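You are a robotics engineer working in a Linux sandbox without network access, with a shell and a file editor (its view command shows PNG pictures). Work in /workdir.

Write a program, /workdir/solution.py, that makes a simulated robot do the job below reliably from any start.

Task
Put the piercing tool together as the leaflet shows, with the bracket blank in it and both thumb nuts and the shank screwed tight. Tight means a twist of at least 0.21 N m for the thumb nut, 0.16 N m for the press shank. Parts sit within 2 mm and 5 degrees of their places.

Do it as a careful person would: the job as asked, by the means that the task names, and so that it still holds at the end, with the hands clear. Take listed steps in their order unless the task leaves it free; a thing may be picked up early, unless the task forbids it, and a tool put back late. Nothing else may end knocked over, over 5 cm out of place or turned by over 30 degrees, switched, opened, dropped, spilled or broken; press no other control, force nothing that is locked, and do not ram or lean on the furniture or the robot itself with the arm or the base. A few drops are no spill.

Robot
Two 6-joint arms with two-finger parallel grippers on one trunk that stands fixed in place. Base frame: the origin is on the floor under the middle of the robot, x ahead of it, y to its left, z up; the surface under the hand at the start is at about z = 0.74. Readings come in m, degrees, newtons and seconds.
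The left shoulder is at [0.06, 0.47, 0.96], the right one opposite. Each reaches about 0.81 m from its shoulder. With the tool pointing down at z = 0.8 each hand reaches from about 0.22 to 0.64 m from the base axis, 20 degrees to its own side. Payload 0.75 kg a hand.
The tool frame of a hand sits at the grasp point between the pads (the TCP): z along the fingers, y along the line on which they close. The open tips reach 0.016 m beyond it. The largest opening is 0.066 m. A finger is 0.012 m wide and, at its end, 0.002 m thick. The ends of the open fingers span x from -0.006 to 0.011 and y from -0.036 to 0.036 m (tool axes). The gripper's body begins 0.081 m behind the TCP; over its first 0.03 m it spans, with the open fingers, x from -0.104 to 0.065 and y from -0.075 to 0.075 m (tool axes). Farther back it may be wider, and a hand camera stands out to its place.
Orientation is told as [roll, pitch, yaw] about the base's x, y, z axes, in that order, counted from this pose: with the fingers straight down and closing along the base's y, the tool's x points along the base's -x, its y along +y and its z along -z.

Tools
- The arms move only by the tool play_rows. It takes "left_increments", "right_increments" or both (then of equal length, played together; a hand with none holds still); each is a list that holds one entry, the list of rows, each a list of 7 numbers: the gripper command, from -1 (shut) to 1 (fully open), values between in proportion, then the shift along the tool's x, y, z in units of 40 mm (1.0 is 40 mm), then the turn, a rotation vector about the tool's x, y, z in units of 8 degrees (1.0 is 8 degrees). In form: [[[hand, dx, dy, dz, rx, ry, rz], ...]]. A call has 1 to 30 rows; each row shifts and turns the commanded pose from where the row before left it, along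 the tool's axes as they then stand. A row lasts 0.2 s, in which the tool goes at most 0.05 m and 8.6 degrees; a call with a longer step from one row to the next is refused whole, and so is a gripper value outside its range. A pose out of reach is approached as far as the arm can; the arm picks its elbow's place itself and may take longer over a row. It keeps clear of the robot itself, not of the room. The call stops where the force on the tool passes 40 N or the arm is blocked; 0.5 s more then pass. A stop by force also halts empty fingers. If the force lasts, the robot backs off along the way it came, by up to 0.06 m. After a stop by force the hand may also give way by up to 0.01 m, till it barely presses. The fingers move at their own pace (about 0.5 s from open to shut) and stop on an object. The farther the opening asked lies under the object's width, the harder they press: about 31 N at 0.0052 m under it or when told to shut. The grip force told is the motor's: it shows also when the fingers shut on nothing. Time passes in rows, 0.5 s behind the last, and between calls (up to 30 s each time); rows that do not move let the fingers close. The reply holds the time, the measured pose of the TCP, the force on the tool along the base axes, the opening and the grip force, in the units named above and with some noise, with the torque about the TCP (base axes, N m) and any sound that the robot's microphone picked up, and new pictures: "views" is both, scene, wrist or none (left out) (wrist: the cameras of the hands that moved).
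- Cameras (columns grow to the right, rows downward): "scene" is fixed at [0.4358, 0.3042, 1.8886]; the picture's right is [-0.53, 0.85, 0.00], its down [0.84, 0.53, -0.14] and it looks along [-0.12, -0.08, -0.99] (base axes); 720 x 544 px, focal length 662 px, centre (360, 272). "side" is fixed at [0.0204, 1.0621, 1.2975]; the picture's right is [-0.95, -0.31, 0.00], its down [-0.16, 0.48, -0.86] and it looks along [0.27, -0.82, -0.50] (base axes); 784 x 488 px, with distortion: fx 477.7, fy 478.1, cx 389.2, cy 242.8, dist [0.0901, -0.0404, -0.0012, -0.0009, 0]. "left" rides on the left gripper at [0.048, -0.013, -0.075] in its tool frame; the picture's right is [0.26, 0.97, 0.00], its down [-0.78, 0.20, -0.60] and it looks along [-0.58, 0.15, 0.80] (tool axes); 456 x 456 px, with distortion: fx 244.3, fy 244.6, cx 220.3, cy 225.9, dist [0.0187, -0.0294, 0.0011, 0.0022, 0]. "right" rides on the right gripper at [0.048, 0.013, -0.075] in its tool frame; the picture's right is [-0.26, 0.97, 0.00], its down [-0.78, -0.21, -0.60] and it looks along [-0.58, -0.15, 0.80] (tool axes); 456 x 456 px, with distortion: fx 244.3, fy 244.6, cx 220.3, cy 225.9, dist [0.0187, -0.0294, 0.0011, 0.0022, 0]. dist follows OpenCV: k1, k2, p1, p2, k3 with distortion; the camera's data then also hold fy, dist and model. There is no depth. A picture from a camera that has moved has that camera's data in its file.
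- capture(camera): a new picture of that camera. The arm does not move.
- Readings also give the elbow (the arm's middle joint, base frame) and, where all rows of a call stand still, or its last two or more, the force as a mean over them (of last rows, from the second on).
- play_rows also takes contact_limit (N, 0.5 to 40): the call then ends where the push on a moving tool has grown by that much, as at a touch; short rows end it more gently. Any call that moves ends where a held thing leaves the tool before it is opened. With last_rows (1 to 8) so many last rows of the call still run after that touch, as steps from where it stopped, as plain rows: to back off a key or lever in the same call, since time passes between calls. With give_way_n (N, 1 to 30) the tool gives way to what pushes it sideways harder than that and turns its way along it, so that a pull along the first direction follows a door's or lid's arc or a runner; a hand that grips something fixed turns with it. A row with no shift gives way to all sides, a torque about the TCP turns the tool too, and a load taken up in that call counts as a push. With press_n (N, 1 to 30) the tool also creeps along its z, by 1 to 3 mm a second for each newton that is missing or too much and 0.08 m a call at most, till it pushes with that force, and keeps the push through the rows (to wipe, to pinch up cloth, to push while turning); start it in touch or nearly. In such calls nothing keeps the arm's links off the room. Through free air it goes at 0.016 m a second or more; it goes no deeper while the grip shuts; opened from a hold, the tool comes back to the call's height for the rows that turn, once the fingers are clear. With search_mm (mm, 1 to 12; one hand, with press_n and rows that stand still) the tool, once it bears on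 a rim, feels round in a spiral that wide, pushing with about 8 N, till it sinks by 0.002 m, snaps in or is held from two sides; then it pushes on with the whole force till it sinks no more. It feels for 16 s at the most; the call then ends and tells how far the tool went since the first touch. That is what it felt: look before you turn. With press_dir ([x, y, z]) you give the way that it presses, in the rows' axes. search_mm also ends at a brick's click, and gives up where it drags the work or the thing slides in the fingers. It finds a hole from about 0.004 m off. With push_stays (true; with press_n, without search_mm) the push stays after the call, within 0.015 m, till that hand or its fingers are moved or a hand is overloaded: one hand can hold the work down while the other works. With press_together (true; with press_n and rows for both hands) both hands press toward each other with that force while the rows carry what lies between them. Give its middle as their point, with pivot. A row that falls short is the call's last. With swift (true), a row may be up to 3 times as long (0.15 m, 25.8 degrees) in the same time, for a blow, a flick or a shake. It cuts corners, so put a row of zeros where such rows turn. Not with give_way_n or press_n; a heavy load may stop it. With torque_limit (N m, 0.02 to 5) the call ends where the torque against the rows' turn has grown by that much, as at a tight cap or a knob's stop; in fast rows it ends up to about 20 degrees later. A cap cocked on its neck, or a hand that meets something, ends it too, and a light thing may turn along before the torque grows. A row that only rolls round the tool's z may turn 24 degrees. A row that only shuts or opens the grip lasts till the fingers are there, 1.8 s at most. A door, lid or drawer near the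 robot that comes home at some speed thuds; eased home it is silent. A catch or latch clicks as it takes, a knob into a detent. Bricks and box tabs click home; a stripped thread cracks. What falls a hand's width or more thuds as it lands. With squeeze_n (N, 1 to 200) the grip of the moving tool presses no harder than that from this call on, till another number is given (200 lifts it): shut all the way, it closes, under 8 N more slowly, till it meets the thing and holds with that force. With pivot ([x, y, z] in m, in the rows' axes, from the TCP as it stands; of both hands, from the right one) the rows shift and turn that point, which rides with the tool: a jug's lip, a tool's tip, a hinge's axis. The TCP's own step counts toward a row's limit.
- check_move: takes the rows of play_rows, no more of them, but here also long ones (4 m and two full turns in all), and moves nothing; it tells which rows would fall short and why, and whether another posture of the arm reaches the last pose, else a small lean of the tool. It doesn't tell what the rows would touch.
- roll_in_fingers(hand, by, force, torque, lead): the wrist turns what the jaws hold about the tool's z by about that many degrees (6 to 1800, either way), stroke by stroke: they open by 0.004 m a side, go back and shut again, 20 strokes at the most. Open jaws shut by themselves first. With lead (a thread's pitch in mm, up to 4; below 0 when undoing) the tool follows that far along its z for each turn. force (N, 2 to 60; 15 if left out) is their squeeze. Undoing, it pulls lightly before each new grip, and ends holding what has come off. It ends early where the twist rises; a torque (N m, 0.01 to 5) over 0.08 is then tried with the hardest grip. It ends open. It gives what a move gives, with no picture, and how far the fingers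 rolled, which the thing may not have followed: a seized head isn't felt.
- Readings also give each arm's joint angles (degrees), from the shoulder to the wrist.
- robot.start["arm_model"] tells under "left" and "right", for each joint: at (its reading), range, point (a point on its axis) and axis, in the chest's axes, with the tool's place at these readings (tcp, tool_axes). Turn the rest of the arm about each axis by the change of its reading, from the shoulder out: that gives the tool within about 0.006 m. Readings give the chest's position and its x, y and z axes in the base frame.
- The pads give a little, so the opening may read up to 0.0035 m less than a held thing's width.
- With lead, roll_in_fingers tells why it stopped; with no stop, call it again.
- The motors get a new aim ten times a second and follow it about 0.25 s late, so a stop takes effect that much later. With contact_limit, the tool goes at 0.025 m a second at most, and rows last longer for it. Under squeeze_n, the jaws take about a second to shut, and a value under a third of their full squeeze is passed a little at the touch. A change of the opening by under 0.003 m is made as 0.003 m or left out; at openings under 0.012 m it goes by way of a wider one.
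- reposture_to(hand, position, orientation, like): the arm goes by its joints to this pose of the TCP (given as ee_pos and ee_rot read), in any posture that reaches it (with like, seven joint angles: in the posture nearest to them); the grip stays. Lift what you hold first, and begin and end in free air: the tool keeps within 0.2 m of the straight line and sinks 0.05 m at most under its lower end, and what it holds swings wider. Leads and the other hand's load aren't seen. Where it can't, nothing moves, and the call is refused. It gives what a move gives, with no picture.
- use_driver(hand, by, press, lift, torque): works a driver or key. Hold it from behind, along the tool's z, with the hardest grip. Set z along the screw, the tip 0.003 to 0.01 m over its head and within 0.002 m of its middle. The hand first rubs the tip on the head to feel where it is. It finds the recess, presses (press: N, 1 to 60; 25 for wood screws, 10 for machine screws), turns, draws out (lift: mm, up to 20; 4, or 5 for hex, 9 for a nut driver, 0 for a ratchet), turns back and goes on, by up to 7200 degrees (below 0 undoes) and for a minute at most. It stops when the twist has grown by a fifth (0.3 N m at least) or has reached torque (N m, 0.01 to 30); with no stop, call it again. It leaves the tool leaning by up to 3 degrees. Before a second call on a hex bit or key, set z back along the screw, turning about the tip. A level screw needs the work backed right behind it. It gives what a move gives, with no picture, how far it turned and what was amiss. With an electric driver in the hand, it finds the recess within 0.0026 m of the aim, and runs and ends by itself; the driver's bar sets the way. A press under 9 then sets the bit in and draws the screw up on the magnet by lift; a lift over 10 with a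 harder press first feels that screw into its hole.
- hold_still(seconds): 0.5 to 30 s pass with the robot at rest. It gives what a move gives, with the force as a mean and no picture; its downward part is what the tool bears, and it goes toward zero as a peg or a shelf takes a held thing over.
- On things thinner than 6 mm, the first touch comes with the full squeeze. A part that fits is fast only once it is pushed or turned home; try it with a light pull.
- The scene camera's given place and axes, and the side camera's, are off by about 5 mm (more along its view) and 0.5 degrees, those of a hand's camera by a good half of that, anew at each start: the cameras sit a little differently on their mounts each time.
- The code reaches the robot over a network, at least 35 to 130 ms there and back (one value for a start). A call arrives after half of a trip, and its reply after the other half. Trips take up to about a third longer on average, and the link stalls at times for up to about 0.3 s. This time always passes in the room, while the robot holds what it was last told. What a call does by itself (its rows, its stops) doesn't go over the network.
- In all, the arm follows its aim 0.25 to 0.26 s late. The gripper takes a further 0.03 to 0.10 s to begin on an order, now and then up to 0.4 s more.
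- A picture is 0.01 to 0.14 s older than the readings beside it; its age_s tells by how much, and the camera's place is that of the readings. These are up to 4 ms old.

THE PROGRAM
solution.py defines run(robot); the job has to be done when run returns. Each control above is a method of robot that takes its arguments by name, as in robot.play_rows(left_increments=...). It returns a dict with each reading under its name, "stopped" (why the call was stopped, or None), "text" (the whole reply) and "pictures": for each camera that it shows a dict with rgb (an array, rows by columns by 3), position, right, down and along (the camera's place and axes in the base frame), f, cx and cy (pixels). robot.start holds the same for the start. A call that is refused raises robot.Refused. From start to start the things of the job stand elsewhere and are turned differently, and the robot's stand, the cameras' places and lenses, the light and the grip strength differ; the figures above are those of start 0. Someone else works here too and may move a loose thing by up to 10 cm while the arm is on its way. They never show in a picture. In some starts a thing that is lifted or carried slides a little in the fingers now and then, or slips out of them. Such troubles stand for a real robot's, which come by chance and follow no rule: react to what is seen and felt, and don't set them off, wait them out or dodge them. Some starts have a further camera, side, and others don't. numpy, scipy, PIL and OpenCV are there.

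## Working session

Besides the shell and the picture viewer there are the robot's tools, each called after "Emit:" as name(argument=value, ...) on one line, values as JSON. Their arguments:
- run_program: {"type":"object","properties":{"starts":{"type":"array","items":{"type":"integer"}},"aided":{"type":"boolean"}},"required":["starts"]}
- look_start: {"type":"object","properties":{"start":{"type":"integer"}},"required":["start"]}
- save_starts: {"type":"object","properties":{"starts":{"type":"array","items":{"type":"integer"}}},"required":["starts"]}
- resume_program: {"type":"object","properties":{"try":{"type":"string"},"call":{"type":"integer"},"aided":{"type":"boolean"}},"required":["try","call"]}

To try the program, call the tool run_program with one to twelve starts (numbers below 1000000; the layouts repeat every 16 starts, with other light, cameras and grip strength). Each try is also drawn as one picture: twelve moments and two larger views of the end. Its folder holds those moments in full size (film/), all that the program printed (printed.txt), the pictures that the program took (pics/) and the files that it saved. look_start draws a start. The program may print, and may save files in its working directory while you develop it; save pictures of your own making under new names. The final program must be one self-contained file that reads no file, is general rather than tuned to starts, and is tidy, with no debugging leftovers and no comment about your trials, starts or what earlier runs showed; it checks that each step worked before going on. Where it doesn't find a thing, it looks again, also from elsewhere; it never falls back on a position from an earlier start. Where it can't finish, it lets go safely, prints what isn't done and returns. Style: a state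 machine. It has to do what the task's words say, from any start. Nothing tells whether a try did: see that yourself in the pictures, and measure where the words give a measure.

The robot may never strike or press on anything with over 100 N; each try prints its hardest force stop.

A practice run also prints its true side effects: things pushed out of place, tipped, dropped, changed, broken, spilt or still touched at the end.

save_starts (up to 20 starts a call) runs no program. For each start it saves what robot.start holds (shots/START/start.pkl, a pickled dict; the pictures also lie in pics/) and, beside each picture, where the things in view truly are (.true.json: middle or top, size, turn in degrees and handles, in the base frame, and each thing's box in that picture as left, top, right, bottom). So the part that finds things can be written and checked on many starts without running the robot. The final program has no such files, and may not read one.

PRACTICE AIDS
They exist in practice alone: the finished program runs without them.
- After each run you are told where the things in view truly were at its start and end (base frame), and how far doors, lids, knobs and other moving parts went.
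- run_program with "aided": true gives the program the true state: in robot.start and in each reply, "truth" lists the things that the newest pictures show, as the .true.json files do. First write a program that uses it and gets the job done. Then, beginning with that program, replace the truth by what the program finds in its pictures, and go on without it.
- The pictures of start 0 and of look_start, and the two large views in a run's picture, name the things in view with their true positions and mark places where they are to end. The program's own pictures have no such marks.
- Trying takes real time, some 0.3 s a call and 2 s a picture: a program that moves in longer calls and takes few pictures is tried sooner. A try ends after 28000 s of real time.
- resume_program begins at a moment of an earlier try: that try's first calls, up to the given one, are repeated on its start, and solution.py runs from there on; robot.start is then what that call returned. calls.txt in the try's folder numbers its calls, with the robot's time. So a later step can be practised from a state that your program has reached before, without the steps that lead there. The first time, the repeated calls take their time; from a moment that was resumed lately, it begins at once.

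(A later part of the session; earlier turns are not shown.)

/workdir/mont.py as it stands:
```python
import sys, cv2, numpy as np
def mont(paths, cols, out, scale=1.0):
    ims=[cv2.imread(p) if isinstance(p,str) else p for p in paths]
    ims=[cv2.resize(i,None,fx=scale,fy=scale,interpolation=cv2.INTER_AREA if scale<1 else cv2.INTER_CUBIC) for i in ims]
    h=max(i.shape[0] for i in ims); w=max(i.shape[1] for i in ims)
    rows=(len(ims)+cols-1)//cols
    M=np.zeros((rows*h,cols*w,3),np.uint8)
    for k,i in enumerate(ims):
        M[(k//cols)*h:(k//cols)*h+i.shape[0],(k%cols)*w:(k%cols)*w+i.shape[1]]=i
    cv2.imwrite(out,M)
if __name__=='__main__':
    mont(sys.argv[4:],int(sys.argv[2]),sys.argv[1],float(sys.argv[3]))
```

```bash
cd /workdir; ls runs; cut -c1-170 runs/003_start0/printed.txt
```

```text
002_start0
003_start0
1  right cmd [ 0.3  -0.25  1.  ] [0. 0. 0.] err [-1.6  1.2 -0.8] [ 0.5  0.2 -0.1] [2.6, 2.5, 1.5] 0.066 None 2.4 [] 1.8s
2 base left cmd [0.3426 0.1334 0.9531] [0. 0. 0.] err [-0.5  4.9 -2.3] [ 0.8  0.4 -0.2] [-2.1, 3.3, -0.6] 0.066 None 5.3 [] 2.4s
3 base left cmd [0.4034 0.1334 0.952 ] [ 0. 20.  0.] err [ 0.7  2.7 -4.6] [ 1.3 -0.3  0.6] [-5.8, 4.5, -1.4] 0.066 None 6.5 [] 1.3s
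4 base left cmd [0.3093 0.1349 0.9231] [  0. -15.   0.] err [ 1.4  1.3 -7.3] [ 1.5  0.4 -0.3] [2.5, -4.5, -0.8] 0.066 None 8.2 [] 1.7s
5 base left cmd [0.3459 0.1547 0.9531] [  0.   0. -45.] err [-1.1  2.8 -3.8] [0.8 0.4 0.1] [-3.4, 4.0, -1.2] 0.066 None 10.2 [] 1.8s
6 base left cmd [0.3634 0.1674 0.9531] [  0.   0. -90.] err [-2.6  2.2 -2.8] [-0.1  0.9  0.2] [-3.3, 3.0, -0.6] 0.066 None 12.3 [] 2.1s
7 base left cmd [0.3847 0.1641 0.9531] [   0.    0. -135.] err [-3.6  0.9 -2.6] [-0.7  0.7  0.1] [-3.1, 3.3, -1.3] 0.066 None 14.5 [] 2.2s
8 base left cmd [0.3634 0.1674 0.9531] [  0.   0. -90.] err [ 2.8  1.8 -7.5] [-0.1  1.1 -0.2] [3.7, -3.5, 0.2] 0.066 None 16.6 [] 2.0s
9 base left cmd [0.3649 0.213  0.9173] [  0. -20. -90.] err [ 2.1  0.9 -4.9] [-0.5  1.4 -0.1] [3.1, -2.1, -0.4] 0.066 None 17.8 [] 1.6s
10 base left cmd [0.3158 0.1902 0.8821] [  0. -30. -45.] err [ 3.3  1.7 -3.2] [ 0.5  0.7 -0.2] [2.7, -2.5, -0.5] 0.066 None 19.9 [] 2.1s
11 base left cmd [0.2875 0.1371 0.8753] [  0. -35.   0.] err [ 1.9  5.9 -2.2] [ 1.2 -0.3 -1. ] [0.1, 3.6, 0.7] 0.066 None 21.9 [] 2.1s
12 base left cmd [0.3553 0.1159 0.9531] [ 0.  0. 45.] err [-0.7  2.8 -4. ] [ 0.7 -1.3 -0.7] [-4.0, 4.4, -1.3] 0.066 None 24.4 [] 2.0s
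13 base left cmd [0.3766 0.1126 0.9531] [ 0.  0. 90.] err [-1.6  1.1 -3.6] [ 0.1 -1.  -0.8] [-4.4, 3.4, -1.2] 0.066 None 26.4 [] 1.9s
14  left cmd [0.37 0.22 0.95] [0. 0. 0.] err [ 0.9 -1.6 -5.7] [1.2 0.3 0. ] [2.9, -4.0, 0.3] 0.066 None 29.7 [] 2.3s
15 post left cmd [0.37 0.22 0.92] [0. 0. 0.] err [ 1.3 -2.2  5.1] [ 0.4 -0.6 -0.2] [-0.4, 0.1, 1.6] 0.066 None 30.5 [] 1.3s
16 post left cmd [0.37 0.22 0.89] [0. 0. 0.] err [ 1.5 -2.2  3.8] [ 0.4 -0.7 -0.2] [0.3, -0.8, 1.6] 0.066 None 31.6 [] 1.2s
17 base left cmd [0.37 0.14 0.92] [0. 0. 0.] err [-1.2  2.9 -3.1] [ 1.  -0.1 -0.3] [-3.1, 3.7, -0.9] 0.066 None 32.8 [] 1.5s
18 base left cmd [0.37 0.14 0.86] [0. 0. 0.] err [ 2.2 -1.4  2.9] [ 0.5 -0.6 -0.4] [0.3, -1.1, 1.5] 0.066 None 34.1 [] 1.5s
19 base left cmd [0.37 0.14 0.83] [0. 0. 0.] err [ 1.9 -0.8  4.6] [ 0.5 -0.6 -0.5] [0.4, 0.1, 0.8] 0.066 None 35.1 [] 1.3s
20  left cmd [0.35 0.2  0.95] [0. 0. 0.] err [-0.3 -3.5 -4.3] [ 1.1 -0.1 -0.1] [2.1, -3.2, -0.5] 0.066 None 36.8 [] 1.2s
21 post left cmd [0.325  0.2217 0.8813] [  0. -45.   0.] err [ 4.3 -0.1  4.1] [ 0.  -0.2  0.4] [0.8, -0.4, 1.2] 0.066 None 38.8 [] 1.9s
22  left cmd [0.35 0.3  0.95] [0. 0. 0.] err [-1.7  1.9 -0.2] [ 0.7 -0.3 -0.2] [-2.7, 2.0, -0.7] 0.066 None 40.9 [] 1.5s
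23 die left cmd [0.2825 0.3597 0.8281] [0. 0. 0.] err [ 3.8 -4.3  6.6] [ 0.  -0.8 -0.1] [0.8, 0.0, 1.1] 0.066 None 42.7 [] 1.9s
24 die left cmd [0.3055 0.3597 0.8225] [ 0. 20.  0.] err [-1.4  0.   1.7] [ 0.3 -0.4  0. ] [-2.3, 1.3, -0.3] 0.066 None 44.0 [] 1.4s
25 die left cmd [0.2817 0.3549 0.8281] [  0.   0. -60.] err [3.8 1.2 0.4] [0.1 0.4 0.5] [2.0, -1.2, -0.8] 0.066 None 46.4 [] 2.2s
26 die left cmd [0.2772 0.3533 0.8281] [   0.    0. -120.] err [3.3 0.9 0.3] [-0.3  0.3  0.7] [2.2, -0.4, -1.5] 0.066 None 48.9 [] 2.4s
27 die left cmd [0.2817 0.3549 0.8281] [  0.   0. -60.] err [-0.4  1.5  0.4] [ 0.   0.6 -0.8] [-1.4, 0.7, 0.1] 0.066 None 51.3 [] 2.3s
28 die left cmd [0.2788 0.3627 0.8281] [ 0.  0. 60.] err [ 3.1 -1.   0.2] [ 0.2 -0.3 -0.7] [2.8, -1.1, -0.8] 0.066 None 55.6 [] 3.6s
29 die left cmd [0.2743 0.3611 0.8281] [  0.   0. 120.] err [3.7 1.4 0.7] [-0.5 -0.4  0.1] [2.4, -0.5, -1.9] 0.066 None 58.0 [] 2.5s
30 die left cmd [0.2791 0.3627 0.8281] [ 0.  0. 57.] err [-0.5  0.7  1.3] [ 0.2 -0.5  0.1] [-2.6, -0.3, 0.4] 0.066 None 60.5 [] 2.4s
31 die left cmd [0.2805 0.3669 0.8138] [ 0.  0. 57.] err [ 4.8 -1.1  4.5] [-0.4 -0.6  0.1] [0.5, -0.6, 2.7] 0.066 None 61.3 [] 1.1s
32 die left cmd [0.2869 0.3555 0.8138] [  0.   0. -33.] err [0.9 2.9 0.5] [0.4 0.2 0.8] [-1.2, -0.2, -0.4] 0.066 None 64.7 [] 2.7s
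33  left cmd [0.35 0.5  0.9 ] [0. 0. 0.] err [-2.8 -2.3 -1.9] [ 0.   0.8 -0.4] [-2.4, 0.4, -1.5] 0.066 None 66.6 [] 1.4s
34 blank left cmd [0.2885 0.6317 0.8181] [0. 0. 0.] err [ 4.7 -2.2  5.4] [ 0.  -0.7  0. ] [1.0, -0.1, 1.3] 0.066 None 68.5 [] 2.0s
35 blank left cmd [0.3115 0.6317 0.8125] [ 0. 20.  0.] err [-0.8 -3.4  2.7] [-0.5 -0.6  0.1] [-3.2, -1.5, 0.2] 0.066 None 69.7 [] 1.5s
36 blank left cmd [0.2877 0.6269 0.8181] [  0.   0. -60.] err [ 3.3 -2.3 -1.1] [-0.3 -0.4  0.1] [2.4, 1.5, -1.7] 0.066 None 72.2 [] 2.3s
37 blank left cmd [0.2832 0.6253 0.8181] [   0.    0. -120.] err [ 3.8 -3.3 -0.6] [ 0.3 -0.4  0.1] [2.8, 1.3, -1.9] 0.066 None 74.6 [] 2.3s
38 blank left cmd [0.2877 0.6269 0.8181] [  0.   0. -60.] err [-0.5 -4.4  0.2] [-0.4 -0.5 -0.4] [-2.0, -0.8, 0.6] 0.066 None 77.1 [] 2.2s
39 blank left cmd [0.2848 0.6347 0.8181] [ 0.  0. 60.] err [ 1.  -5.3  0.9] [-0.3  0.5 -0.6] [-2.6, -1.9, -0.2] 0.066 None 81.3 [] 3.2s
40 blank left cmd [0.2803 0.6331 0.8181] [  0.   0. 120.] err [ 4.5 -2.9 -0.1] [ 0.1  0.4 -0.7] [3.2, 1.9, -1.0] 0.066 None 83.8 [] 2.1s
41 blank left cmd [0.2851 0.6347 0.8181] [ 0.  0. 57.] err [-0.2 -4.2  0.2] [-0.3  0.4  0.7] [-2.4, -1.5, -0.3] 0.066 None 86.2 [] 2.1s
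42 blank left cmd [0.2874 0.6418 0.7943] [ 0.  0. 57.] err [ 0.7 -7.1  1.2] [-0.3  0.7 -0.1] [-2.5, -2.6, 1.1] 0.066 None 87.1 [] 1.1s
43 blank left cmd [0.2958 0.6266 0.7943] [  0.   0. -33.] err [ 0.7 -2.4  0.3] [-0.7 -0.4  0.9] [-1.8, 0.3, -1.3] 0.066 None 90.3 [] 2.9s
44  left cmd [0.35 0.5  0.9 ] [0. 0. 0.] err [-2.9 -0.2 -4.1] [-0.2  1.1 -0.2] [0.4, 0.8, -1.8] 0.066 None 92.2 [] 1.4s
45 pplate left cmd [0.5014 0.5084 0.8608] [ 0.  0. 45.] err [-1.8  0.3  0.5] [ 0.4  0.4 -0.2] [-3.5, -0.1, -0.1] 0.066 None 94.3 [] 2.1s
46 pplate left cmd [0.5173 0.5149 0.8608] [ 0. 10.  0.] err [-0.9 -1.3  0. ] [0.1 0.4 0.6] [-5.3, -0.5, 1.2] 0.066 None 96.4 [] 1.8s
47 pplate left cmd [0.4979 0.5092 0.8217] [  0. -10.  45.] err [ 1.1  2.  -4.9] [0.6 0.9 0. ] [5.2, 0.7, -1.1] 0.066 None 98.6 [] 1.8s
48  left cmd [0.38 0.55 0.82] [0. 0. 0.] err [ 3.7 -2.4 -2.1] [-0.4  0.3  0.2] [4.6, 0.2, -2.4] 0.066 None 100.9 [] 1.6s
49 finger left cmd [0.38 0.55 0.82] [0. 0. 0.] err [ 3.3 -2.3 -2.1] [-0.4  0.4  0.1] [2.9, 0.9, -1.6] 0.066 None 102.3 [] 1.2s
50 finger left cmd [0.38 0.55 0.82] [0. 0. 0.] err [ 2.5 -2.3 -2.7] [-0.4  0.2  0.1] [3.9, -0.3, -1.5] 0.0501 None 104.0 [] 1.4s
51 finger left cmd [0.38 0.55 0.82] [0. 0. 0.] err [ 1.4 -2.6 -2.7] [-0.5  0.5 -0.1] [2.4, -0.4, -2.0] 0.033 None 105.6 [] 1.5s
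52 finger left cmd [0.38 0.55 0.82] [0. 0. 0.] err [ 1.5 -2.5 -2.7] [-0.5  0.4 -0.1] [3.0, 0.1, -1.3] 0.0231 None 107.1 [] 1.4s
53 finger left cmd [0.38 0.55 0.82] [0. 0. 0.] err [ 1.5 -2.4 -2.6] [-0.5  0.3  0. ] [3.0, -0.1, -2.5] 0.0129 None 108.7 [] 1.5s
54 finger left cmd [0.38 0.55 0.82] [0. 0. 0.] err [ 1.6 -2.3 -2.6] [-0.5  0.3 -0.1] [2.3, 0.5, -1.0] 0.006 None 110.4 [] 1.6s
55 finger left cmd [0.38 0.55 0.82] [0. 0. 0.] err [ 1.6 -2.2 -2.5] [-0.5  0.2 -0.1] [2.3, 1.5, -2.0] 0.0 None 112.0 [] 1.6s
56 step left cmd [0.381 0.55  0.82 ] [0. 0. 0.] err [ 0.6 -2.2 -2.5] [-0.5  0.2  0. ] [2.6, 0.8, -1.8] 0.0 None 112.9 [] 0.6s
57 step left cmd [0.382 0.55  0.82 ] [0. 0. 0.] err [-0.4 -2.2 -2.4] [-0.5  0.2  0.2] [0.6, 0.1, -2.1] 0.0 None 113.7 [] 0.6s
58 step left cmd [0.383 0.55  0.82 ] [0. 0. 0.] err [-1.5 -2.3 -2.4] [-0.5  0.3  0.2] [-0.7, 0.9, -1.8] 0.0 None 114.6 [] 0.6s
59 step left cmd [0.384 0.55  0.82 ] [0. 0. 0.] err [-2.6 -2.3 -2.2] [-0.5  0.3  0.2] [-3.4, -1.0, -1.8] 0.0 None 115.4 [] 0.6s
60 step left cmd [0.385 0.55  0.82 ] [0. 0. 0.] err [-3.4 -2.4 -1.9] [-0.5  0.3  0.2] [-2.3, -0.9, -1.0] 0.0 None 116.2 [] 0.6s
61 step left cmd [0.386 0.55  0.82 ] [0. 0. 0.] err [-2.1 -1.   0.5] [-0.3  0.3  0.3] [-3.0, -0.5, -0.2] 0.0 None 117.3 [] 0.9s
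62 step left cmd [0.387 0.55  0.82 ] [0. 0. 0.] err [-2.  -0.6  1. ] [-0.2  0.3  0.3] [-3.6, -0.2, 0.4] 0.0 None 118.1 [] 0.6s
63 step left cmd [0.388 0.55  0.82 ] [0. 0. 0.] err [-2.3 -0.5  1.2] [-0.2  0.4  0.3] [-3.2, -1.3, 1.2] 0.0 None 119.0 [] 0.6s
64 step left cmd [0.387 0.55  0.82 ] [0. 0. 0.] err [-1.1 -0.5  1.3] [-0.2  0.3  0.3] [-3.2, -0.4, -0.1] 0.0 None 119.8 [] 0.5s
65 step left cmd [0.386 0.55  0.82 ] [0. 0. 0.] err [ 0.1 -0.7  1.4] [-0.2  0.3  0.3] [-1.5, -0.1, 0.6] 0.0 None 120.7 [] 0.5s
66 step left cmd [0.385 0.55  0.82 ] [0. 0. 0.] err [ 1.5 -0.6  1.4] [-0.2  0.2  0.3] [0.5, 0.2, 0.3] 0.0 None 121.5 [] 0.5s
67 step left cmd [0.384 0.55  0.82 ] [0. 0. 0.] err [ 3.1 -0.7  1.1] [-0.2  0.   0.4] [2.2, 1.1, 0.5] 0.0 None 122.3 [] 0.6s
68 step left cmd [0.383 0.55  0.82 ] [0. 0. 0.] err [ 2.7 -1.1  0.4] [-0.2  0.1  0.4] [2.4, 0.7, -0.4] 0.0 None 123.2 [] 0.6s
69 step left cmd [0.382 0.55  0.82 ] [0. 0. 0.] err [ 2.7 -1.2 -0.3] [-0.3  0.3  0.3] [3.9, 0.2, -0.3] 0.0 None 124.0 [] 0.8s
70 step left cmd [0.381 0.55  0.82 ] [0. 0. 0.] err [ 2.4 -1.5 -0.9] [-0.3  0.3  0.3] [4.0, 0.9, -1.7] 0.0 None 124.8 [] 0.6s
71 step left cmd [0.38 0.55 0.82] [0. 0. 0.] err [ 2.4 -1.8 -1.7] [-0.3  0.5  0.3] [3.6, 0.4, -1.8] 0.0 None 125.7 [] 0.6s
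72 step left cmd [0.379 0.55  0.82 ] [0. 0. 0.] err [ 3.4 -1.8 -1.8] [-0.3  0.4  0.3] [3.8, 1.5, -0.5] 0.0 None 126.5 [] 0.6s
73 step left cmd [0.378 0.55  0.82 ] [0. 0. 0.] err [ 2.6 -2.4 -2.4] [-0.3  0.5  0.3] [3.2, 1.7, -2.0] 0.0 None 127.4 [] 0.7s
74 step left cmd [0.378 0.551 0.82 ] [0. 0. 0.] err [ 2.6 -3.3 -2.3] [-0.3  0.5  0.2] [3.0, 0.0, -1.0] 0.0 None 128.2 [] 0.7s
75 step left cmd [0.378 0.552 0.82 ] [0. 0. 0.] err [ 2.5 -3.2 -1.8] [-0.3  0.4  0.2] [4.1, 0.9, -0.5] 0.0 None 129.1 [] 0.7s
76 step left cmd [0.378 0.553 0.82 ] [0. 0. 0.] err [ 2.4 -3.3 -1.8] [-0.3  0.4  0.2] [2.1, -0.3, -2.3] 0.0 None 129.9 [] 0.7s
77 step left cmd [0.378 0.554 0.82 ] [0. 0. 0.] err [ 2.  -3.1 -1.6] [-0.3  0.4  0.1] [2.2, 0.1, -0.7] 0.0 None 130.7 [] 0.9s
78 step left cmd [0.378 0.555 0.82 ] [0. 0. 0.] err [ 1.5 -2.7 -1.8] [-0.3  0.4  0.2] [2.3, 0.4, -0.9] 0.0 None 131.6 [] 0.6s
79 step left cmd [0.378 0.556 0.82 ] [0. 0. 0.] err [ 1.5 -3.5 -1.8] [-0.3  0.4  0.2] [2.8, -0.5, -1.1] 0.0 None 132.4 [] 0.5s
80 step left cmd [0.378 0.557 0.82 ] [0. 0. 0.] err [ 0.9 -3.4 -1.6] [-0.3  0.4  0.2] [0.9, -0.3, -1.1] 0.0 None 133.3 [] 0.6s
81 step left cmd [0.378 0.558 0.82 ] [0. 0. 0.] err [ 0.  -2.7 -1.8] [-0.4  0.5  0.2] [1.2, 0.0, -1.8] 0.0 None 134.1 [] 0.6s
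82 step left cmd [0.378 0.557 0.82 ] [0. 0. 0.] err [ 0.1 -1.7 -1.8] [-0.3  0.5  0.2] [1.4, -0.2, -1.5] 0.0 None 134.9 [] 0.6s
83 step left cmd [0.378 0.556 0.82 ] [0. 0. 0.] err [ 0.1 -0.7 -1.7] [-0.3  0.5  0.2] [1.6, 0.5, -0.3] 0.0 None 135.8 [] 0.6s
84 step left cmd [0.378 0.555 0.82 ] [0. 0. 0.] err [ 0.1  0.3 -1.7] [-0.3  0.4  0.2] [2.5, 0.6, -1.0] 0.0 None 136.6 [] 0.6s
85 step left cmd [0.378 0.554 0.82 ] [0. 0. 0.] err [ 0.2  0.8 -1.7] [-0.3  0.4  0.3] [1.7, 0.6, -1.1] 0.0 None 137.5 [] 0.6s
86 step left cmd [0.378 0.553 0.82 ] [0. 0. 0.] err [ 0.7  0.4 -1.5] [-0.3  0.4  0.3] [3.0, 0.7, -0.5] 0.0 None 138.3 [] 0.8s
87 step left cmd [0.378 0.552 0.82 ] [0. 0. 0.] err [ 1.   0.6 -1.6] [-0.3  0.4  0.3] [2.5, 0.9, -0.5] 0.0 None 139.2 [] 0.5s
88 step left cmd [0.378 0.551 0.82 ] [0. 0. 0.] err [ 1.7  0.1 -1.5] [-0.3  0.3  0.3] [1.9, 0.9, -0.7] 0.0 None 140.0 [] 0.6s
89 step left cmd [0.378 0.55  0.82 ] [0. 0. 0.] err [ 1.9  0.  -1.6] [-0.3  0.3  0.3] [0.6, 1.0, -0.9] 0.0 None 140.8 [] 0.6s
90 step left cmd [0.378 0.549 0.82 ] [0. 0. 0.] err [ 1.9  1.  -1.6] [-0.3  0.3  0.3] [2.2, 1.3, -1.7] 0.0 None 141.7 [] 0.6s
91 step left cmd [0.378 0.548 0.82 ] [0. 0. 0.] err [ 2.3  0.7 -1.7] [-0.3  0.3  0.3] [1.7, 0.3, -0.4] 0.0 None 142.5 [] 0.6s
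92 step left cmd [0.378 0.548 0.821] [0. 0. 0.] err [ 1.8  0.3 -2.6] [-0.3  0.4  0.3] [1.8, 0.9, -1.4] 0.0 None 143.4 [] 0.6s
93 step left cmd [0.378 0.548 0.822] [0. 0. 0.] err [ 0.6 -0.2 -3.5] [-0.4  0.6  0.3] [1.9, 0.3, -2.4] 0.0 None 144.2 [] 0.6s
94 step left cmd [0.378 0.548 0.823] [0. 0. 0.] err [ 1.  -0.1 -2.9] [-0.4  0.5  0.3] [3.0, 0.8, -2.0] 0.0 None 145.0 [] 0.6s
95 step left cmd [0.378 0.548 0.824] [0. 0. 0.] err [ 0.4 -0.2 -2.8] [-0.4  0.6  0.3] [1.6, 1.6, -2.1] 0.0 None 145.9 [] 1.0s
96 step left cmd [0.378 0.548 0.825] [0. 0. 0.] err [ 0.4 -0.2 -3.7] [-0.4  0.6  0.3] [2.2, 1.2, -1.8] 0.0 None 146.7 [] 0.6s
97 step left cmd [0.378 0.548 0.826] [0. 0. 0.] err [-0.3 -0.4 -3.9] [-0.4  0.7  0.3] [1.3, 0.8, -2.9] 0.0 None 147.6 [] 0.6s
98 step left cmd [0.378 0.548 0.827] [0. 0. 0.] err [-0.2 -0.6 -3.7] [-0.4  0.7  0.3] [1.4, 0.8, -2.2] 0.0 None 148.4 [] 0.7s
99 step left cmd [0.378 0.548 0.828] [0. 0. 0.] err [-0.7 -0.7 -4.6] [-0.5  0.9  0.3] [1.0, -0.1, -1.9] 0.0 None 149.2 [] 0.7s
100 step left cmd [0.378 0.548 0.827] [0. 0. 0.] err [-0.4 -0.4 -2.9] [-0.4  0.7  0.3] [2.2, 0.0, -1.7] 0.0 None 150.1 [] 0.7s
101 step left cmd [0.378 0.548 0.826] [0. 0. 0.] err [ 0.1 -0.3 -1.8] [-0.4  0.6  0.3] [2.3, 0.6, -1.3] 0.0 None 150.9 [] 0.6s
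102 step left cmd [0.378 0.548 0.825] [0. 0. 0.] err [ 0.6 -0.6 -1. ] [-0.4  0.4  0.3] [0.4, 0.8, -0.7] 0.0 None 151.8 [] 0.6s
103 step left cmd [0.378 0.548 0.824] [0. 0. 0.] err [ 1.  -0.5  0. ] [-0.3  0.3  0.3] [0.7, 0.7, -0.2] 0.0 None 152.6 [] 0.6s
104 step left cmd [0.378 0.548 0.823] [0. 0. 0.] err [ 1.5 -0.2  1.2] [-0.3  0.1  0.3] [0.6, 1.0, -0.5] 0.0 None 153.4 [] 0.5s
105 step left cmd [0.378 0.548 0.822] [0. 0. 0.] err [ 2.3 -0.2  2.1] [-0.2 -0.1  0.3] [2.1, 0.7, 0.0] 0.0 None 154.3 [] 0.7s
106 step left cmd [0.378 0.548 0.821] [0. 0. 0.] err [ 2.8 -0.1  3.1] [-0.2 -0.3  0.3] [1.0, 0.9, 1.2] 0.0 None 155.1 [] 0.6s
107 step left cmd [0.378 0.548 0.82 ] [0. 0. 0.] err [3.  0.  3.9] [-0.1 -0.4  0.3] [-0.1, -0.9, 0.4] 0.0 None 156.0 [] 0.6s
108 step left cmd [0.378 0.548 0.819] [0. 0. 0.] err [3.2 0.  3.8] [-0.2 -0.4  0.3] [0.2, 0.4, 1.2] 0.0 None 156.8 [] 0.6s
109 step left cmd [0.378 0.548 0.818] [0. 0. 0.] err [3.7 0.1 4.3] [-0.1 -0.6  0.3] [0.2, 0.6, 0.3] 0.0 None 157.7 [] 0.5s
110 down left cmd [0.38 0.55 0.76] [0. 0. 0.] err [ 4.9 -0.8  5.2] [-0.1 -0.5  0.3] [0.4, -1.6, 0.7] 0.0 None 158.7 [] 0.7s
111 touch left cmd [0.38 0.55 0.74] [0. 0. 0.] err [ 4.3 -1.  15.9] [-0.2 -0.3  0.3] [0.7, -0.3, 2.0] 0.0 stopped in row 7 (left hand): the force on the tool changed by a
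resync
t: 160.7
left_ee_pos: [0.3843, 0.549, 0.7559]
left_ee_rot: [-0.2, -0.3, 0.3]
left_contact_force: [0.7, -0.3, 2.0]
left_ft_torque: [0.04, -0.06, 0.02]
left_opening: 0.0
left_grasp_force: 23.8
left_joint angles: [-13.8, 23.7, 0.0, 124.6, 0.4, 31.5, -13.9]
left_elbow: [0.23, 0.5119, 1.2109]
right_ee_pos: [0.2974, -0.2505, 1.0001]
right_ee_rot: [0.8, 0.1, 0.0]
right_contact_force: [0.2, -0.4, 0.1]
right_ft_torque: [0.01, -0.01, 0.02]
right_opening: 0.066
right_grasp_force: 0.0
right_joint angles: [42.4, -5.8, 0.0, 108.3, 0.7, 77.1, 42.2]
right_elbow: [0.0809, -0.451, 1.2639]
left joints allow a turn about the tool's z of: [160.0, -190.0]
chest position: [0.0, -0.0001, 0.9601]
chest axes: [[1.0, 0.0, 0.0], [0.0, 1.0, 0.0], [0.0, 0.0, 1.0]]
stopped in row 7 (left hand): the force on the tool changed by as much as was asked; the commanded pose now lies on the row's line, as far along as the tool got
112 still left cmd [0.3843 0.549  0.7559] [-0.2 -0.3  0.3] err [-0.6 -0.2 -0.3] [0.  0.2 0. ] [0.8, 0.2, -0.2] 0.0 None 161.9 [] 1.0s
113 still left cmd [0.3843 0.549  0.7559] [-0.2 -0.3  0.3] err [-0.7 -0.3 -0.3] [0.  0.2 0. ] [2.4, 0.1, 0.8] 0.0 None 163.1 [] 1.1s
114 still left cmd [0.3843 0.549  0.7559] [-0.2 -0.3  0.3] err [-0.8 -0.3 -0.3] [0.  0.2 0. ] [1.1, -0.2, 0.5] 0.0 None 164.4 [] 1.0s
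115 push left cmd [0.3843 0.549  0.7539] [-0.2 -0.3  0.3] err [-0.7 -0.2  1.7] [0.  0.1 0. ] [-1.2, -0.6, 2.5] 0.0 None 165.8 [] 1.1s
116 push left cmd [0.3843 0.549  0.7519] [-0.2 -0.3  0.3] err [-0.5 -0.1  3.5] [0.  0.1 0. ] [-1.4, -0.2, 9.3] 0.0 None 167.3 [] 1.2s
117 push left cmd [0.3843 0.549  0.7499] [-0.2 -0.3  0.3] err [-0.5 -0.1  5.4] [ 0.  -0.   0.1] [-4.6, -1.2, 15.6] 0.0 None 168.7 [] 1.2s
118 push left cmd [0.3843 0.549  0.7479] [-0.2 -0.3  0.3] err [-0.4  0.   7.3] [ 0.  -0.   0.1] [-6.5, -0.6, 20.6] 0.0 None 170.2 [] 1.2s
119 push left cmd [0.3843 0.549  0.7459] [-0.2 -0.3  0.3] err [-0.4  0.1  9.2] [ 0.  -0.   0.1] [-8.0, -1.6, 25.8] 0.0 None 171.6 [] 1.1s
120 push left cmd [0.3843 0.549  0.7439] [-0.2 -0.3  0.3] err [-0.3  0.3 10.9] [ 0.1 -0.1  0.1] [-8.4, -2.1, 33.7] 0.0 None 173.0 [] 1.4s
121 push left cmd [0.3843 0.549  0.7459] [-0.2 -0.3  0.3] err [-0.3  0.2  9. ] [ 0.1 -0.1  0.1] [-8.3, -2.4, 29.6] 0.0 None 174.5 [] 1.2s
122 push left cmd [0.3843 0.549  0.7479] [-0.2 -0.3  0.3] err [-0.4  0.2  7.1] [ 0.1 -0.1  0.1] [-5.7, -2.3, 22.5] 0.0 None 175.9 [] 1.2s
123 push left cmd [0.3843 0.549  0.7499] [-0.2 -0.3  0.3] err [-0.5  0.1  5.2] [ 0.  -0.1  0.1] [-3.3, -1.5, 17.8] 0.0 None 177.3 [] 1.3s
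124 push left cmd [0.3843 0.549  0.7519] [-0.2 -0.3  0.3] err [-0.5  0.   3.3] [ 0.  -0.1  0.1] [-2.3, -0.7, 11.8] 0.0 None 178.8 [] 1.2s
125 push left cmd [0.3843 0.549  0.7539] [-0.2 -0.3  0.3] err [-0.7 -0.2  1.5] [ 0.  -0.1  0.1] [-0.4, 0.0, 6.5] 0.0 None 180.2 [] 1.2s
126 push left cmd [0.3843 0.549  0.7559] [-0.2 -0.3  0.3] err [-0.8 -0.3 -0.4] [ 0.  -0.   0.1] [1.6, -0.3, 0.1] 0.0 None 181.7 [] 1.2s
127 push left cmd [0.3843 0.549  0.7579] [-0.2 -0.3  0.3] err [-2.5 -0.5 -2.2] [-0.1  0.4  0.1] [2.0, -0.2, -2.3] 0.0 None 183.1 [] 1.3s
128 push left cmd [0.3843 0.549  0.7599] [-0.2 -0.3  0.3] err [-4.1 -1.2 -3.9] [-0.2  0.9  0.1] [1.4, 1.0, -2.1] 0.0 None 184.6 [] 1.0s
129 push left cmd [0.3843 0.549  0.7619] [-0.2 -0.3  0.3] err [-4.6 -1.1 -4.3] [-0.3  1.   0.1] [2.3, -0.1, -2.7] 0.0 None 186.0 [] 1.0s
130 push left cmd [0.3843 0.549  0.7639] [-0.2 -0.3  0.3] err [-4.6 -1.1 -4.6] [-0.2  1.   0.1] [1.8, 0.1, -2.2] 0.0 None 187.4 [] 1.0s
131  left cmd [0.38 0.55 0.95] [-0.2 -0.3  0.3] err [-6.3 -3.  -8.3] [-0.3  1.4 -0.1] [-0.3, -0.8, -2.6] 0.0657 None 189.5 [] 1.5s
132 base right cmd [0.3226 0.0666 0.9531] [0. 0. 0.] err [ -2.9 -25.7   9.8] [ 0.7 -0.2  0.2] [-0.3, -1.3, -0.3] 0.066 None 192.4 [] 2.6s
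resync
133 base right cmd [0.3259 0.0453 0.9531] [ 0.  0. 45.] err [-6.2 -3.7 -1. ] [ -0.1   0.2 -19.4] [-0.5, -1.7, -0.8] 0.066 None 194.0 [] 1.7s
134 base right cmd [0.3336 0.005  0.9457] [  0. -10.  80.] err [-20.6  -3.8 -10.4] [  0.    1.2 -19.5] [2.4, 5.0, -0.1] 0.066 None 195.9 [] 1.8s
resync
135 block right cmd [ 0.3558 -0.0694  0.8567] [0. 0. 0.] err [ 1.   3.4 12.7] [ 1.3 -0.8  0.8] [-0.5, -0.4, 0.9] 0.066 None 198.4 [] 2.5s
136 block right cmd [ 0.3574 -0.0733  0.8567] [ 0.  0. 60.] err [0.5 2.8 8.8] [ 0.2 -1.1 -0.2] [0.6, 1.2, 0.6] 0.066 None 200.8 [] 2.2s
137 block right cmd [ 0.3578 -0.0664  0.8567] [  0.   0. -50.] err [ 2.9 -2.  10.3] [0.9 0.5 0.3] [-1.9, -3.9, 0.2] 0.066 None 204.7 [] 2.9s
138 block right cmd [ 0.3362 -0.0702  0.8439] [  0. -15.   0.] err [ 3.6 -1.6  0.8] [ 0.6  0.1 -0.8] [2.2, 2.7, -1.7] 0.066 None 207.0 [] 2.3s
139 punch right cmd [ 0.3994 -0.2164  0.8036] [0. 0. 0.] err [ 5.5  2.7 10.1] [ 1.5 -0.8 -0.1] [1.6, 0.4, 0.1] 0.066 None 208.9 [] 1.9s
140 punch right cmd [ 0.3978 -0.2088  0.8036] [ 0.  0. 60.] err [2.5 0.2 7.4] [ 0.8 -1.3 -0.5] [-2.5, -1.6, 0.5] 0.066 None 211.3 [] 2.3s
141 punch right cmd [ 0.3949 -0.2212  0.8036] [  0.   0. -50.] err [-0.   3.9  1.3] [0.5 1.2 1.4] [3.2, 3.2, -1.5] 0.066 None 215.2 [] 3.1s
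142 punch right cmd [ 0.3893 -0.2172  0.795 ] [  0. -15.   0.] err [3.  0.7 1.3] [ 1.2  0.4 -0.8] [2.8, 2.4, -2.2] 0.066 None 217.4 [] 2.1s
143 nut right cmd [ 0.3014 -0.2514  0.8056] [0. 0. 0.] err [4.1 2.2 2.7] [ 1.2 -0.3 -0.3] [1.9, 1.5, -2.1] 0.066 None 218.9 [] 1.7s
144 nut right cmd [ 0.2998 -0.2438  0.8056] [ 0.  0. 60.] err [ 2.  -1.5  4.7] [ 0.6 -1.  -0.7] [-1.2, -1.7, -0.6] 0.066 None 221.3 [] 2.1s
145 nut right cmd [ 0.2969 -0.2562  0.8056] [  0.   0. -50.] err [2.1 2.6 2.1] [0.9 1.  1.5] [1.8, 1.8, -2.0] 0.066 None 225.2 [] 3.3s
146 nut right cmd [ 0.2913 -0.2522  0.797 ] [  0. -15.   0.] err [3.6 0.8 2.5] [ 1.6 -0.  -1.1] [1.5, 1.9, -1.6] 0.066 None 227.4 [] 2.1s
147 shank right cmd [0.2798 0.0306 0.8497] [0. 0. 0.] err [ 3.1 -3.  10.5] [ 1.1 -0.7  0.3] [-2.2, -4.2, 0.4] 0.066 None 230.1 [] 2.4s
148 shank right cmd [0.2814 0.0267 0.8497] [ 0.  0. 60.] err [0.6 0.5 7.4] [ 0.  -0.8 -0.1] [1.4, 1.8, 0.1] 0.066 None 232.5 [] 2.1s
149 shank right cmd [0.2818 0.0336 0.8497] [  0.   0. -50.] err [ 2.2 -0.9 12. ] [1.2 0.6 0.9] [0.0, 0.2, 0.8] 0.066 None 236.4 [] 3.0s
150 shank right cmd [0.2602 0.0298 0.8369] [  0. -15.   0.] err [ 2.9 -1.8 -0.8] [ 0.1 -0.1 -0.5] [1.4, 6.0, -1.6] 0.066 None 238.6 [] 2.1s
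151  right cmd [ 0.35 -0.1   0.95] [0. 0. 0.] err [ 1.4 -1.6 -2.6] [0.4 0.5 0.5] [0.8, 0.5, -1.7] 0.066 None 240.8 [] 1.4s
152 tplate right cmd [ 0.44   -0.0379  0.8623] [  0. -10.   0.] err [-3.1  0.8  8.8] [1.1 0.1 0.9] [-3.2, -4.2, -0.3] 0.066 None 242.4 [] 1.5s
153 tplate right cmd [ 0.4457 -0.0576  0.8623] [ -0. -10.  40.] err [-0.4  0.1 -1. ] [ 0.8  0.2 -0. ] [3.5, 4.3, -0.6] 0.066 None 244.3 [] 1.7s
```

```bash
cd /workdir; cat > kin.py <<'E'
import numpy as np
from scipy.spatial.transform import Rotation as Rot
R0=np.diag([-1.,1,-1])
def RR(rpy): return Rot.from_euler('xyz',rpy,degrees=True).as_matrix()@R0
def Rz(a): c,s=np.cos(a),np.sin(a); return np.array([[c,-s,0],[s,c,0],[0,0,1.]])
def Ry(a): c,s=np.cos(a),np.sin(a); return np.array([[c,0,s],[0,1.,0],[-s,0,c]])
def Rx(a): c,s=np.cos(a),np.sin(a); return np.array([[1.,0,0],[0,c,-s],[0,s,c]])
SH={'left':np.array([.06,.47,.96]),'right':np.array([.06,-.47,.96])}
LT=0.1997
def fk(h,q):
    A=Rz(q[0]);B=A@Ry(q[1]+q[2]);R=B@Rz(q[3])@Ry(q[4])@Rz(q[5])
    return SH[h]+A@Ry(q[1])@[.06,0,.3]+B[:,2]*.3+R[:,2]*LT,R
def qread(h,o):
    j=np.radians(o[h+'_joint angles'])[[0,1,3,4,5,6]];s=-1 if h=='left' else 1
    return j*[s,1,1,s,1,s]
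def ik(h,p,R,near):
    w=p-R[:,2]*LT-SH[h];q0=np.arctan2(w[1],w[0]);r=np.hypot(w[0],w[1]);d=np.linalg.norm(w)
    a=np.hypot(.06,.3);b=.3;off=np.arctan2(.06,.3)
    e=np.arccos(np.clip((d*d-a*a-b*b)/(2*a*b),-1,1))
    u=np.arctan2(r,w[2])-np.arctan2(b*np.sin(e),a+b*np.cos(e))
    q1=u-off;q2=e+off
    M=(Rz(q0)@Ry(q1+q2)).T@R
    q4=np.arccos(M[2,2]);q3=np.arctan2(M[1,2],M[0,2]);q5=np.arctan2(M[2,1],-M[2,0])
    c=[np.array([q0,q1,q2,q3,q4,q5]),np.array([q0,q1,q2,q3+np.pi,-q4,q5+np.pi])]
    c=[near+(x-near+np.pi)%(2*np.pi)-np.pi for x in c]
    return min(c,key=lambda x:np.abs(x-near).sum())
E
python3 - <<'E'
import pickle,sys
sys.path.insert(0,'/workdir')
from kin import *
np.set_printoptions(precision=2,suppress=True,linewidth=150)
L=pickle.load(open('/workdir/runs/003_start0/log.pkl','rb'))
prev={};E={'left':[],'right':[]};ee=[]
for i,l in enumerate(L[1:],1):
    h=l['h'];o=l['o'];qr=qread(h,o)
    p,R=fk(h,qr);ee.append((p-o[h+'_ee_pos'])*1e3)
    qm=ik(h,np.array(o[h+'_ee_pos']),RR(o[h+'_ee_rot']),qr);qc=ik(h,l['p'],l['R'],qr)
    if h in prev and (i<49 or i>135): E[h].append((np.degrees(qc-prev[h]),np.degrees(qm-qc)))
    prev[h]=qc
    if 56<=i<=110 and i%2: print(i,np.degrees(qc),np.degrees(qm-qc))
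print('fk',np.mean(ee,0),np.std(ee,0))
for h in E:
    d=np.array([e[0] for e in E[h]]);e=np.array([e[1] for e in E[h]])
    for j in range(6):
        print(h,j,'up',e[d[:,j]>1.5,j][:12],'down',e[d[:,j]<-1.5,j][:12])
E
p=runs/003_start0/pics; ls $p/*.png | wc -l; python3 - <<'E'
import pickle,sys,cv2
sys.path.insert(0,'/workdir')
from mont import mont
L=pickle.load(open('/workdir/runs/003_start0/log.pkl','rb'))
def im(i):
    l=L[i];a=l['o']['pictures'][l['h']]['rgb'][:,:,::-1].copy();cv2.putText(a,str(i),(5,450),0,.7,(0,255,0),2);return a
mont([im(i) for i in (2,3,4,5,6,9,10,11,13,15,16,19)],4,'/workdir/v/a.png')
E
```

```text
57 [ 13.95  13.13 123.71   0.    43.16  13.95] [-0.09  0.38  0.06 -0.64 -0.12  0.18]
59 [ 13.87  13.4  123.27   0.    43.33  13.87] [-0.03  0.1   0.46 -0.61 -0.15  0.21]
61 [ 13.79  13.67 122.84   0.    43.5   13.79] [ 0.05 -0.21  0.21 -0.32  0.37 -0.02]
63 [ 13.71  13.94 122.4    0.    43.66  13.71] [ 0.07 -0.29  0.14 -0.15  0.58 -0.13]
65 [ 13.79  13.67 122.84   0.    43.5   13.79] [-0.05 -0.05 -0.31 -0.18  0.69 -0.22]
67 [ 13.87  13.4  123.27   0.    43.33  13.87] [-0.13  0.26 -0.72 -0.28  0.51 -0.32]
69 [ 13.95  13.13 123.71   0.    43.16  13.95] [-0.18  0.54 -0.8  -0.32  0.61 -0.25]
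71 [ 14.04  12.86 124.14   0.    43.    14.04] [-0.3   0.78 -0.79 -0.25  0.56 -0.41]
73 [ 14.12  12.59 124.58   0.    42.83  14.12] [-0.41  0.9  -0.77 -0.26  0.43 -0.52]
75 [ 14.46  12.66 124.47   0.    42.87  14.46] [-0.53  0.72 -0.65 -0.29  0.4  -0.52]
77 [ 14.8   12.73 124.35   0.    42.92  14.8 ] [-0.49  0.62 -0.55 -0.28  0.39 -0.39]
79 [ 15.13  12.8  124.24   0.    42.96  15.13] [-0.54  0.57 -0.41 -0.28  0.31 -0.54]
81 [ 15.47  12.87 124.12   0.    43.    15.47] [-0.3   0.45 -0.23 -0.37  0.36 -0.22]
83 [ 15.13  12.8  124.24   0.    42.96  15.13] [-0.02  0.51 -0.35 -0.23  0.4  -0.05]
85 [ 14.8   12.73 124.35   0.    42.92  14.8 ] [ 0.24  0.53 -0.38 -0.28  0.31  0.14]
87 [ 14.46  12.66 124.47   0.    42.87  14.46] [ 0.17  0.62 -0.55 -0.28  0.39  0.08]
89 [ 14.12  12.59 124.58   0.    42.83  14.12] [ 0.05  0.67 -0.63 -0.32  0.32 -0.01]
91 [ 13.78  12.52 124.68   0.    42.79  13.78] [ 0.16  0.76 -0.75 -0.32  0.35  0.09]
93 [ 13.78  12.23 124.6    0.    43.17  13.78] [ 0.09  0.93 -0.5  -0.36  0.26  0.05]
95 [ 13.78  11.93 124.52   0.    43.55  13.78] [ 0.1   0.79 -0.48 -0.36  0.37  0.06]
97 [ 13.78  11.64 124.43   0.    43.94  13.78] [ 0.08  0.9  -0.35 -0.32  0.22  0.01]
99 [ 13.78  11.34 124.34   0.    44.32  13.78] [ 0.08  1.05 -0.38 -0.39  0.32  0.06]
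101 [ 13.78  11.64 124.43   0.    43.94  13.78] [ 0.1   0.6  -0.45 -0.35  0.53  0.05]
103 [ 13.78  11.93 124.52   0.    43.55  13.78] [ 0.01  0.3  -0.47 -0.32  0.54 -0.06]
105 [ 13.78  12.23 124.6    0.    43.17  13.78] [ 0.   -0.03 -0.54 -0.32  0.52 -0.07]
107 [ 13.78  12.52 124.68   0.    42.79  13.78] [-0.01 -0.35 -0.53 -0.28  0.51 -0.11]
109 [ 13.78  12.82 124.76   0.    42.41  13.78] [ 0.01 -0.41 -0.55 -0.35  0.4  -0.04]
fk [ 0.29  0.02 -0.08] [0.28 0.28 0.25]
left 0 up [-0.11 -0.22 -0.3  -0.55 -0.16 -0.39 -0.31 -0.47 -0.83 -0.32 -0.77 -0.32] down [ 0.08  0.11  0.48  0.35 -0.2   0.6   0.4   0.34 -0.01 -0.02  0.08  0.34]
left 1 up [ 0.2  -0.04 -0.04 -0.09  0.21  0.32 -0.09 -0.09  0.08  0.14 -0.19 -0.64] down [ 1.33  1.07  1.19  0.8   1.26  1.07 -0.23 -0.36  0.52  0.18  0.56  0.64]
left 2 up [-0.43 -0.11 -0.92 -0.51 -0.62 -0.92 -0.69 -0.86 -0.7  -0.63 -0.73 -0.94] down [ 0.46  0.81  0.57  0.87  0.45  0.18  0.51  0.47  0.43 -0.03  0.23  0.65]
left 3 up [ 0.37  0.3   0.81 -0.64  0.47 -0.85 -0.44] down [ 1.05  0.81  1.37  1.26  0.81  0.34 -0.6  -0.46]
left 4 up [-0.19 -0.33  0.16 -0.03  0.15  0.31  0.08  0.25 -0.02 -0.13  0.39 -0.11] down [ 0.58 -0.12  0.68  0.42  0.35  0.8   0.49  0.68  0.84  0.28  1.01  0.57]
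left 5 up [-0.32 -0.55 -0.65 -0.83 -0.82  0.03 -0.71 -1.02 -0.42 -1.1  -0.5  -0.46] down [-0.03  0.1   0.3   0.12  0.38 -0.15  1.22  0.4   0.16 -0.71  0.35  0.62]
right 0 up [-0.61 -0.76 -1.05 -0.36 -0.33] down [-0.49 -0.53 -0.27]
right 1 up [-2.1  -1.88 -1.66] down [-0.2  -1.09 -0.05 -0.3  -0.53 -0.11  0.03  0.1 ]
right 2 up [ 0.15 -0.48 -0.28 -0.36 -0.3  -0.1   0.08  0.39  0.46  0.  ] down [0.42 1.88 1.18 1.4 ]
right 3 up [ 0.96  1.09 -0.19  0.65  0.97] down [ 0.37  2.06  1.47 -0.14  0.9 ]
right 4 up [-0.43 -1.07 -0.48] down [-0.44  0.05 -0.39 -1.12 -0.34 -0.68 -0.01]
right 5 up [-0.93 -2.62 -3.25 -1.17 -1.22] down [ 0.08 -0.05 -1.01 -1.28 -1.77 -1.15 -1.28 -1.37 -0.61  0.12  0.3  -1.16]
74
```

View /workdir/v/a.png

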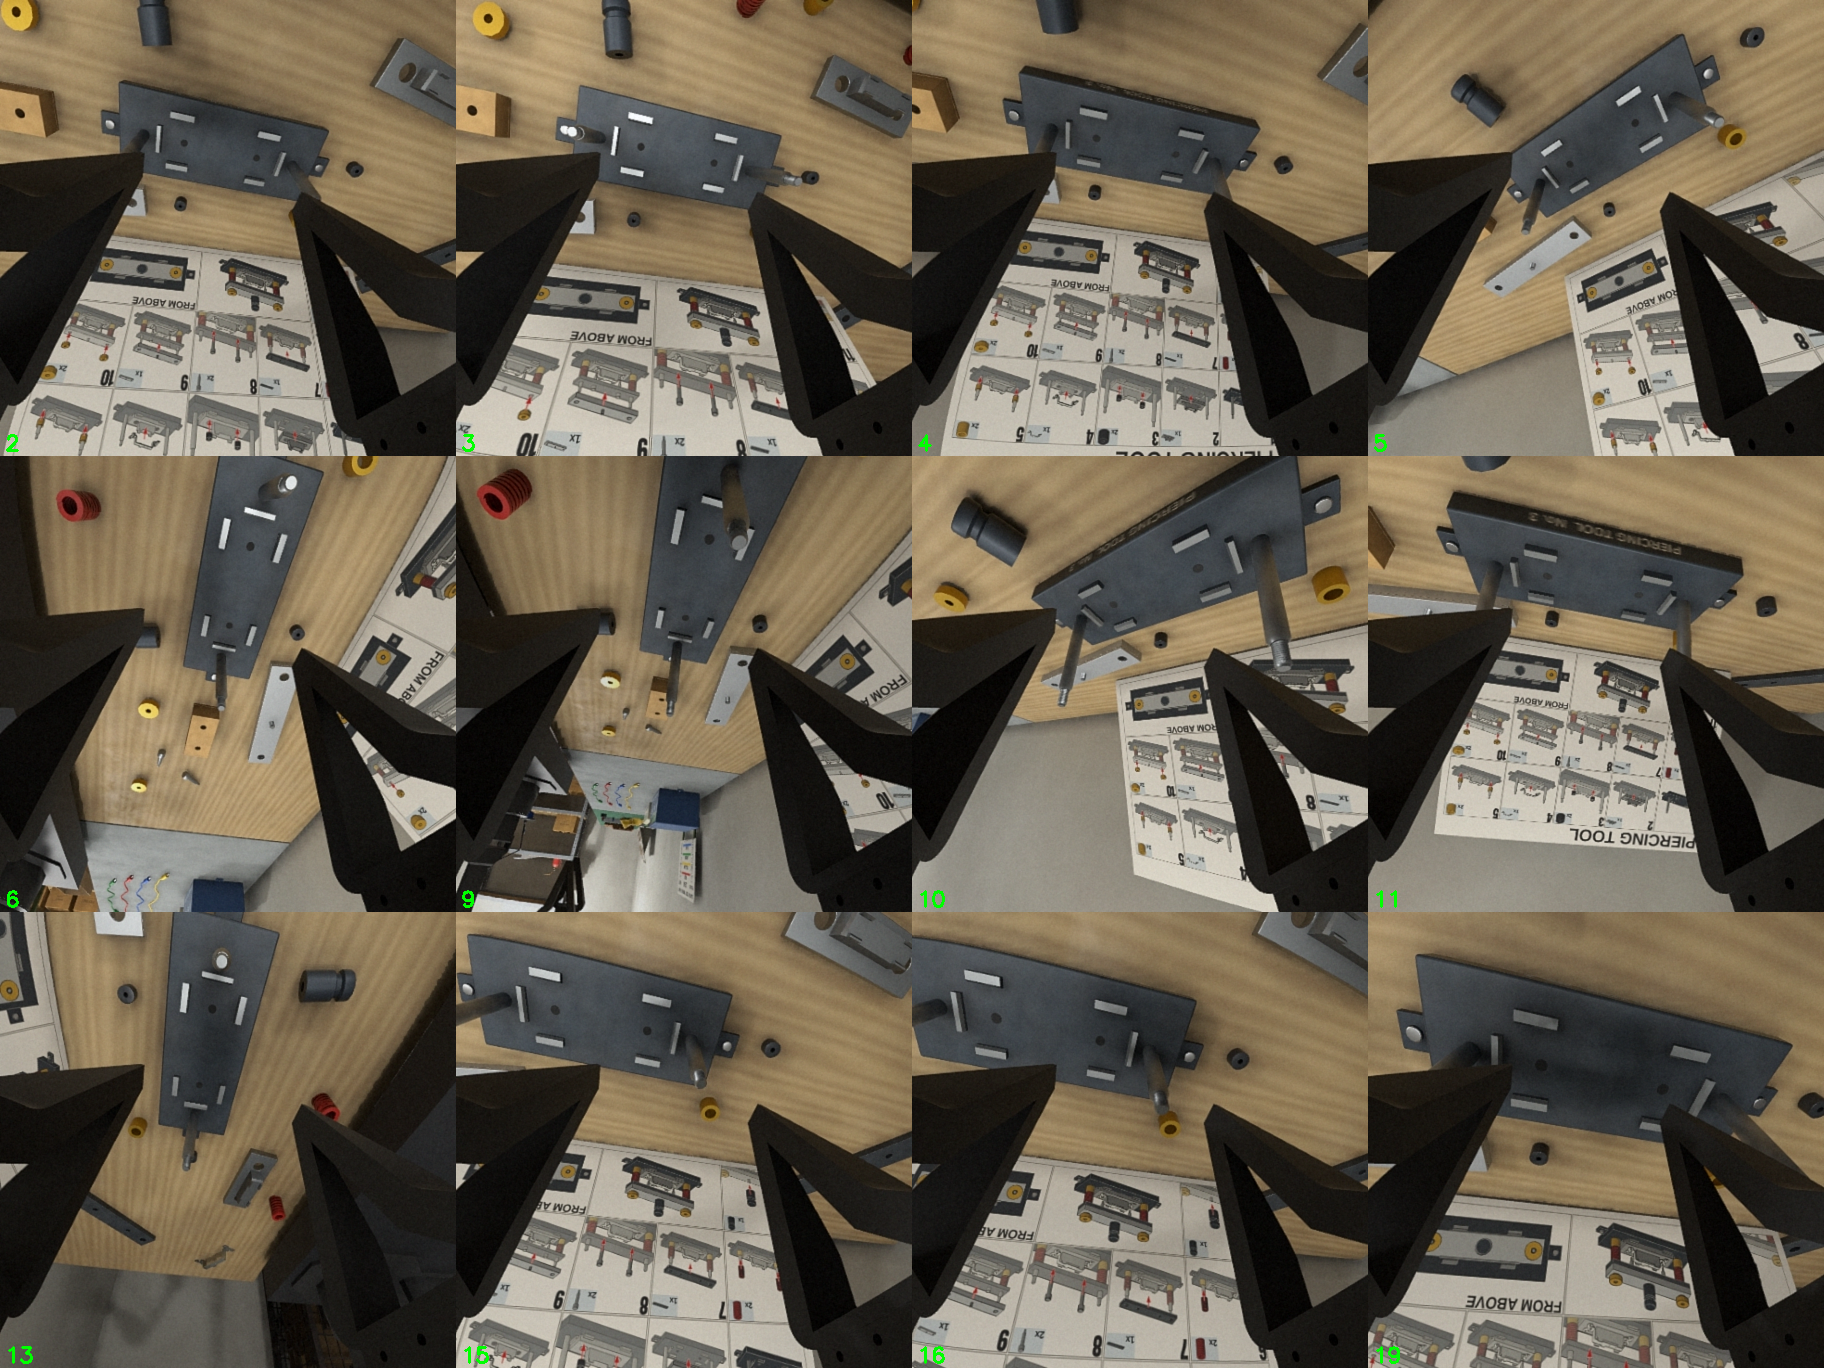

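```bash
cd /workdir; cat > show.py <<'E'
import pickle,sys,cv2,numpy as np
from mont import mont
def load(run): return pickle.load(open(f'/workdir/runs/{run}/log.pkl','rb'))
def im(L,i,box=None,s=1,gam=1):
    l=L[i];a=l['o']['pictures'][l['h']]['rgb'][:,:,::-1].copy()
    if box: a=a[box[1]:box[3],box[0]:box[2]]
    a=cv2.resize(a,None,fx=s,fy=s,interpolation=cv2.INTER_CUBIC)
    if gam!=1: a=(255*(a/255.)**gam).astype(np.uint8)
    cv2.putText(a,str(i),(5,20),0,.7,(0,255,0),2);return a
E
python3 -c "
from show import *
L=load('003_start0')
mont([im(L,i,(90,20,370,260),2,.7) for i in (24,27,32,34,35,38,39,42,43)],3,'v/a.png')"
```

```text
(no output)
```

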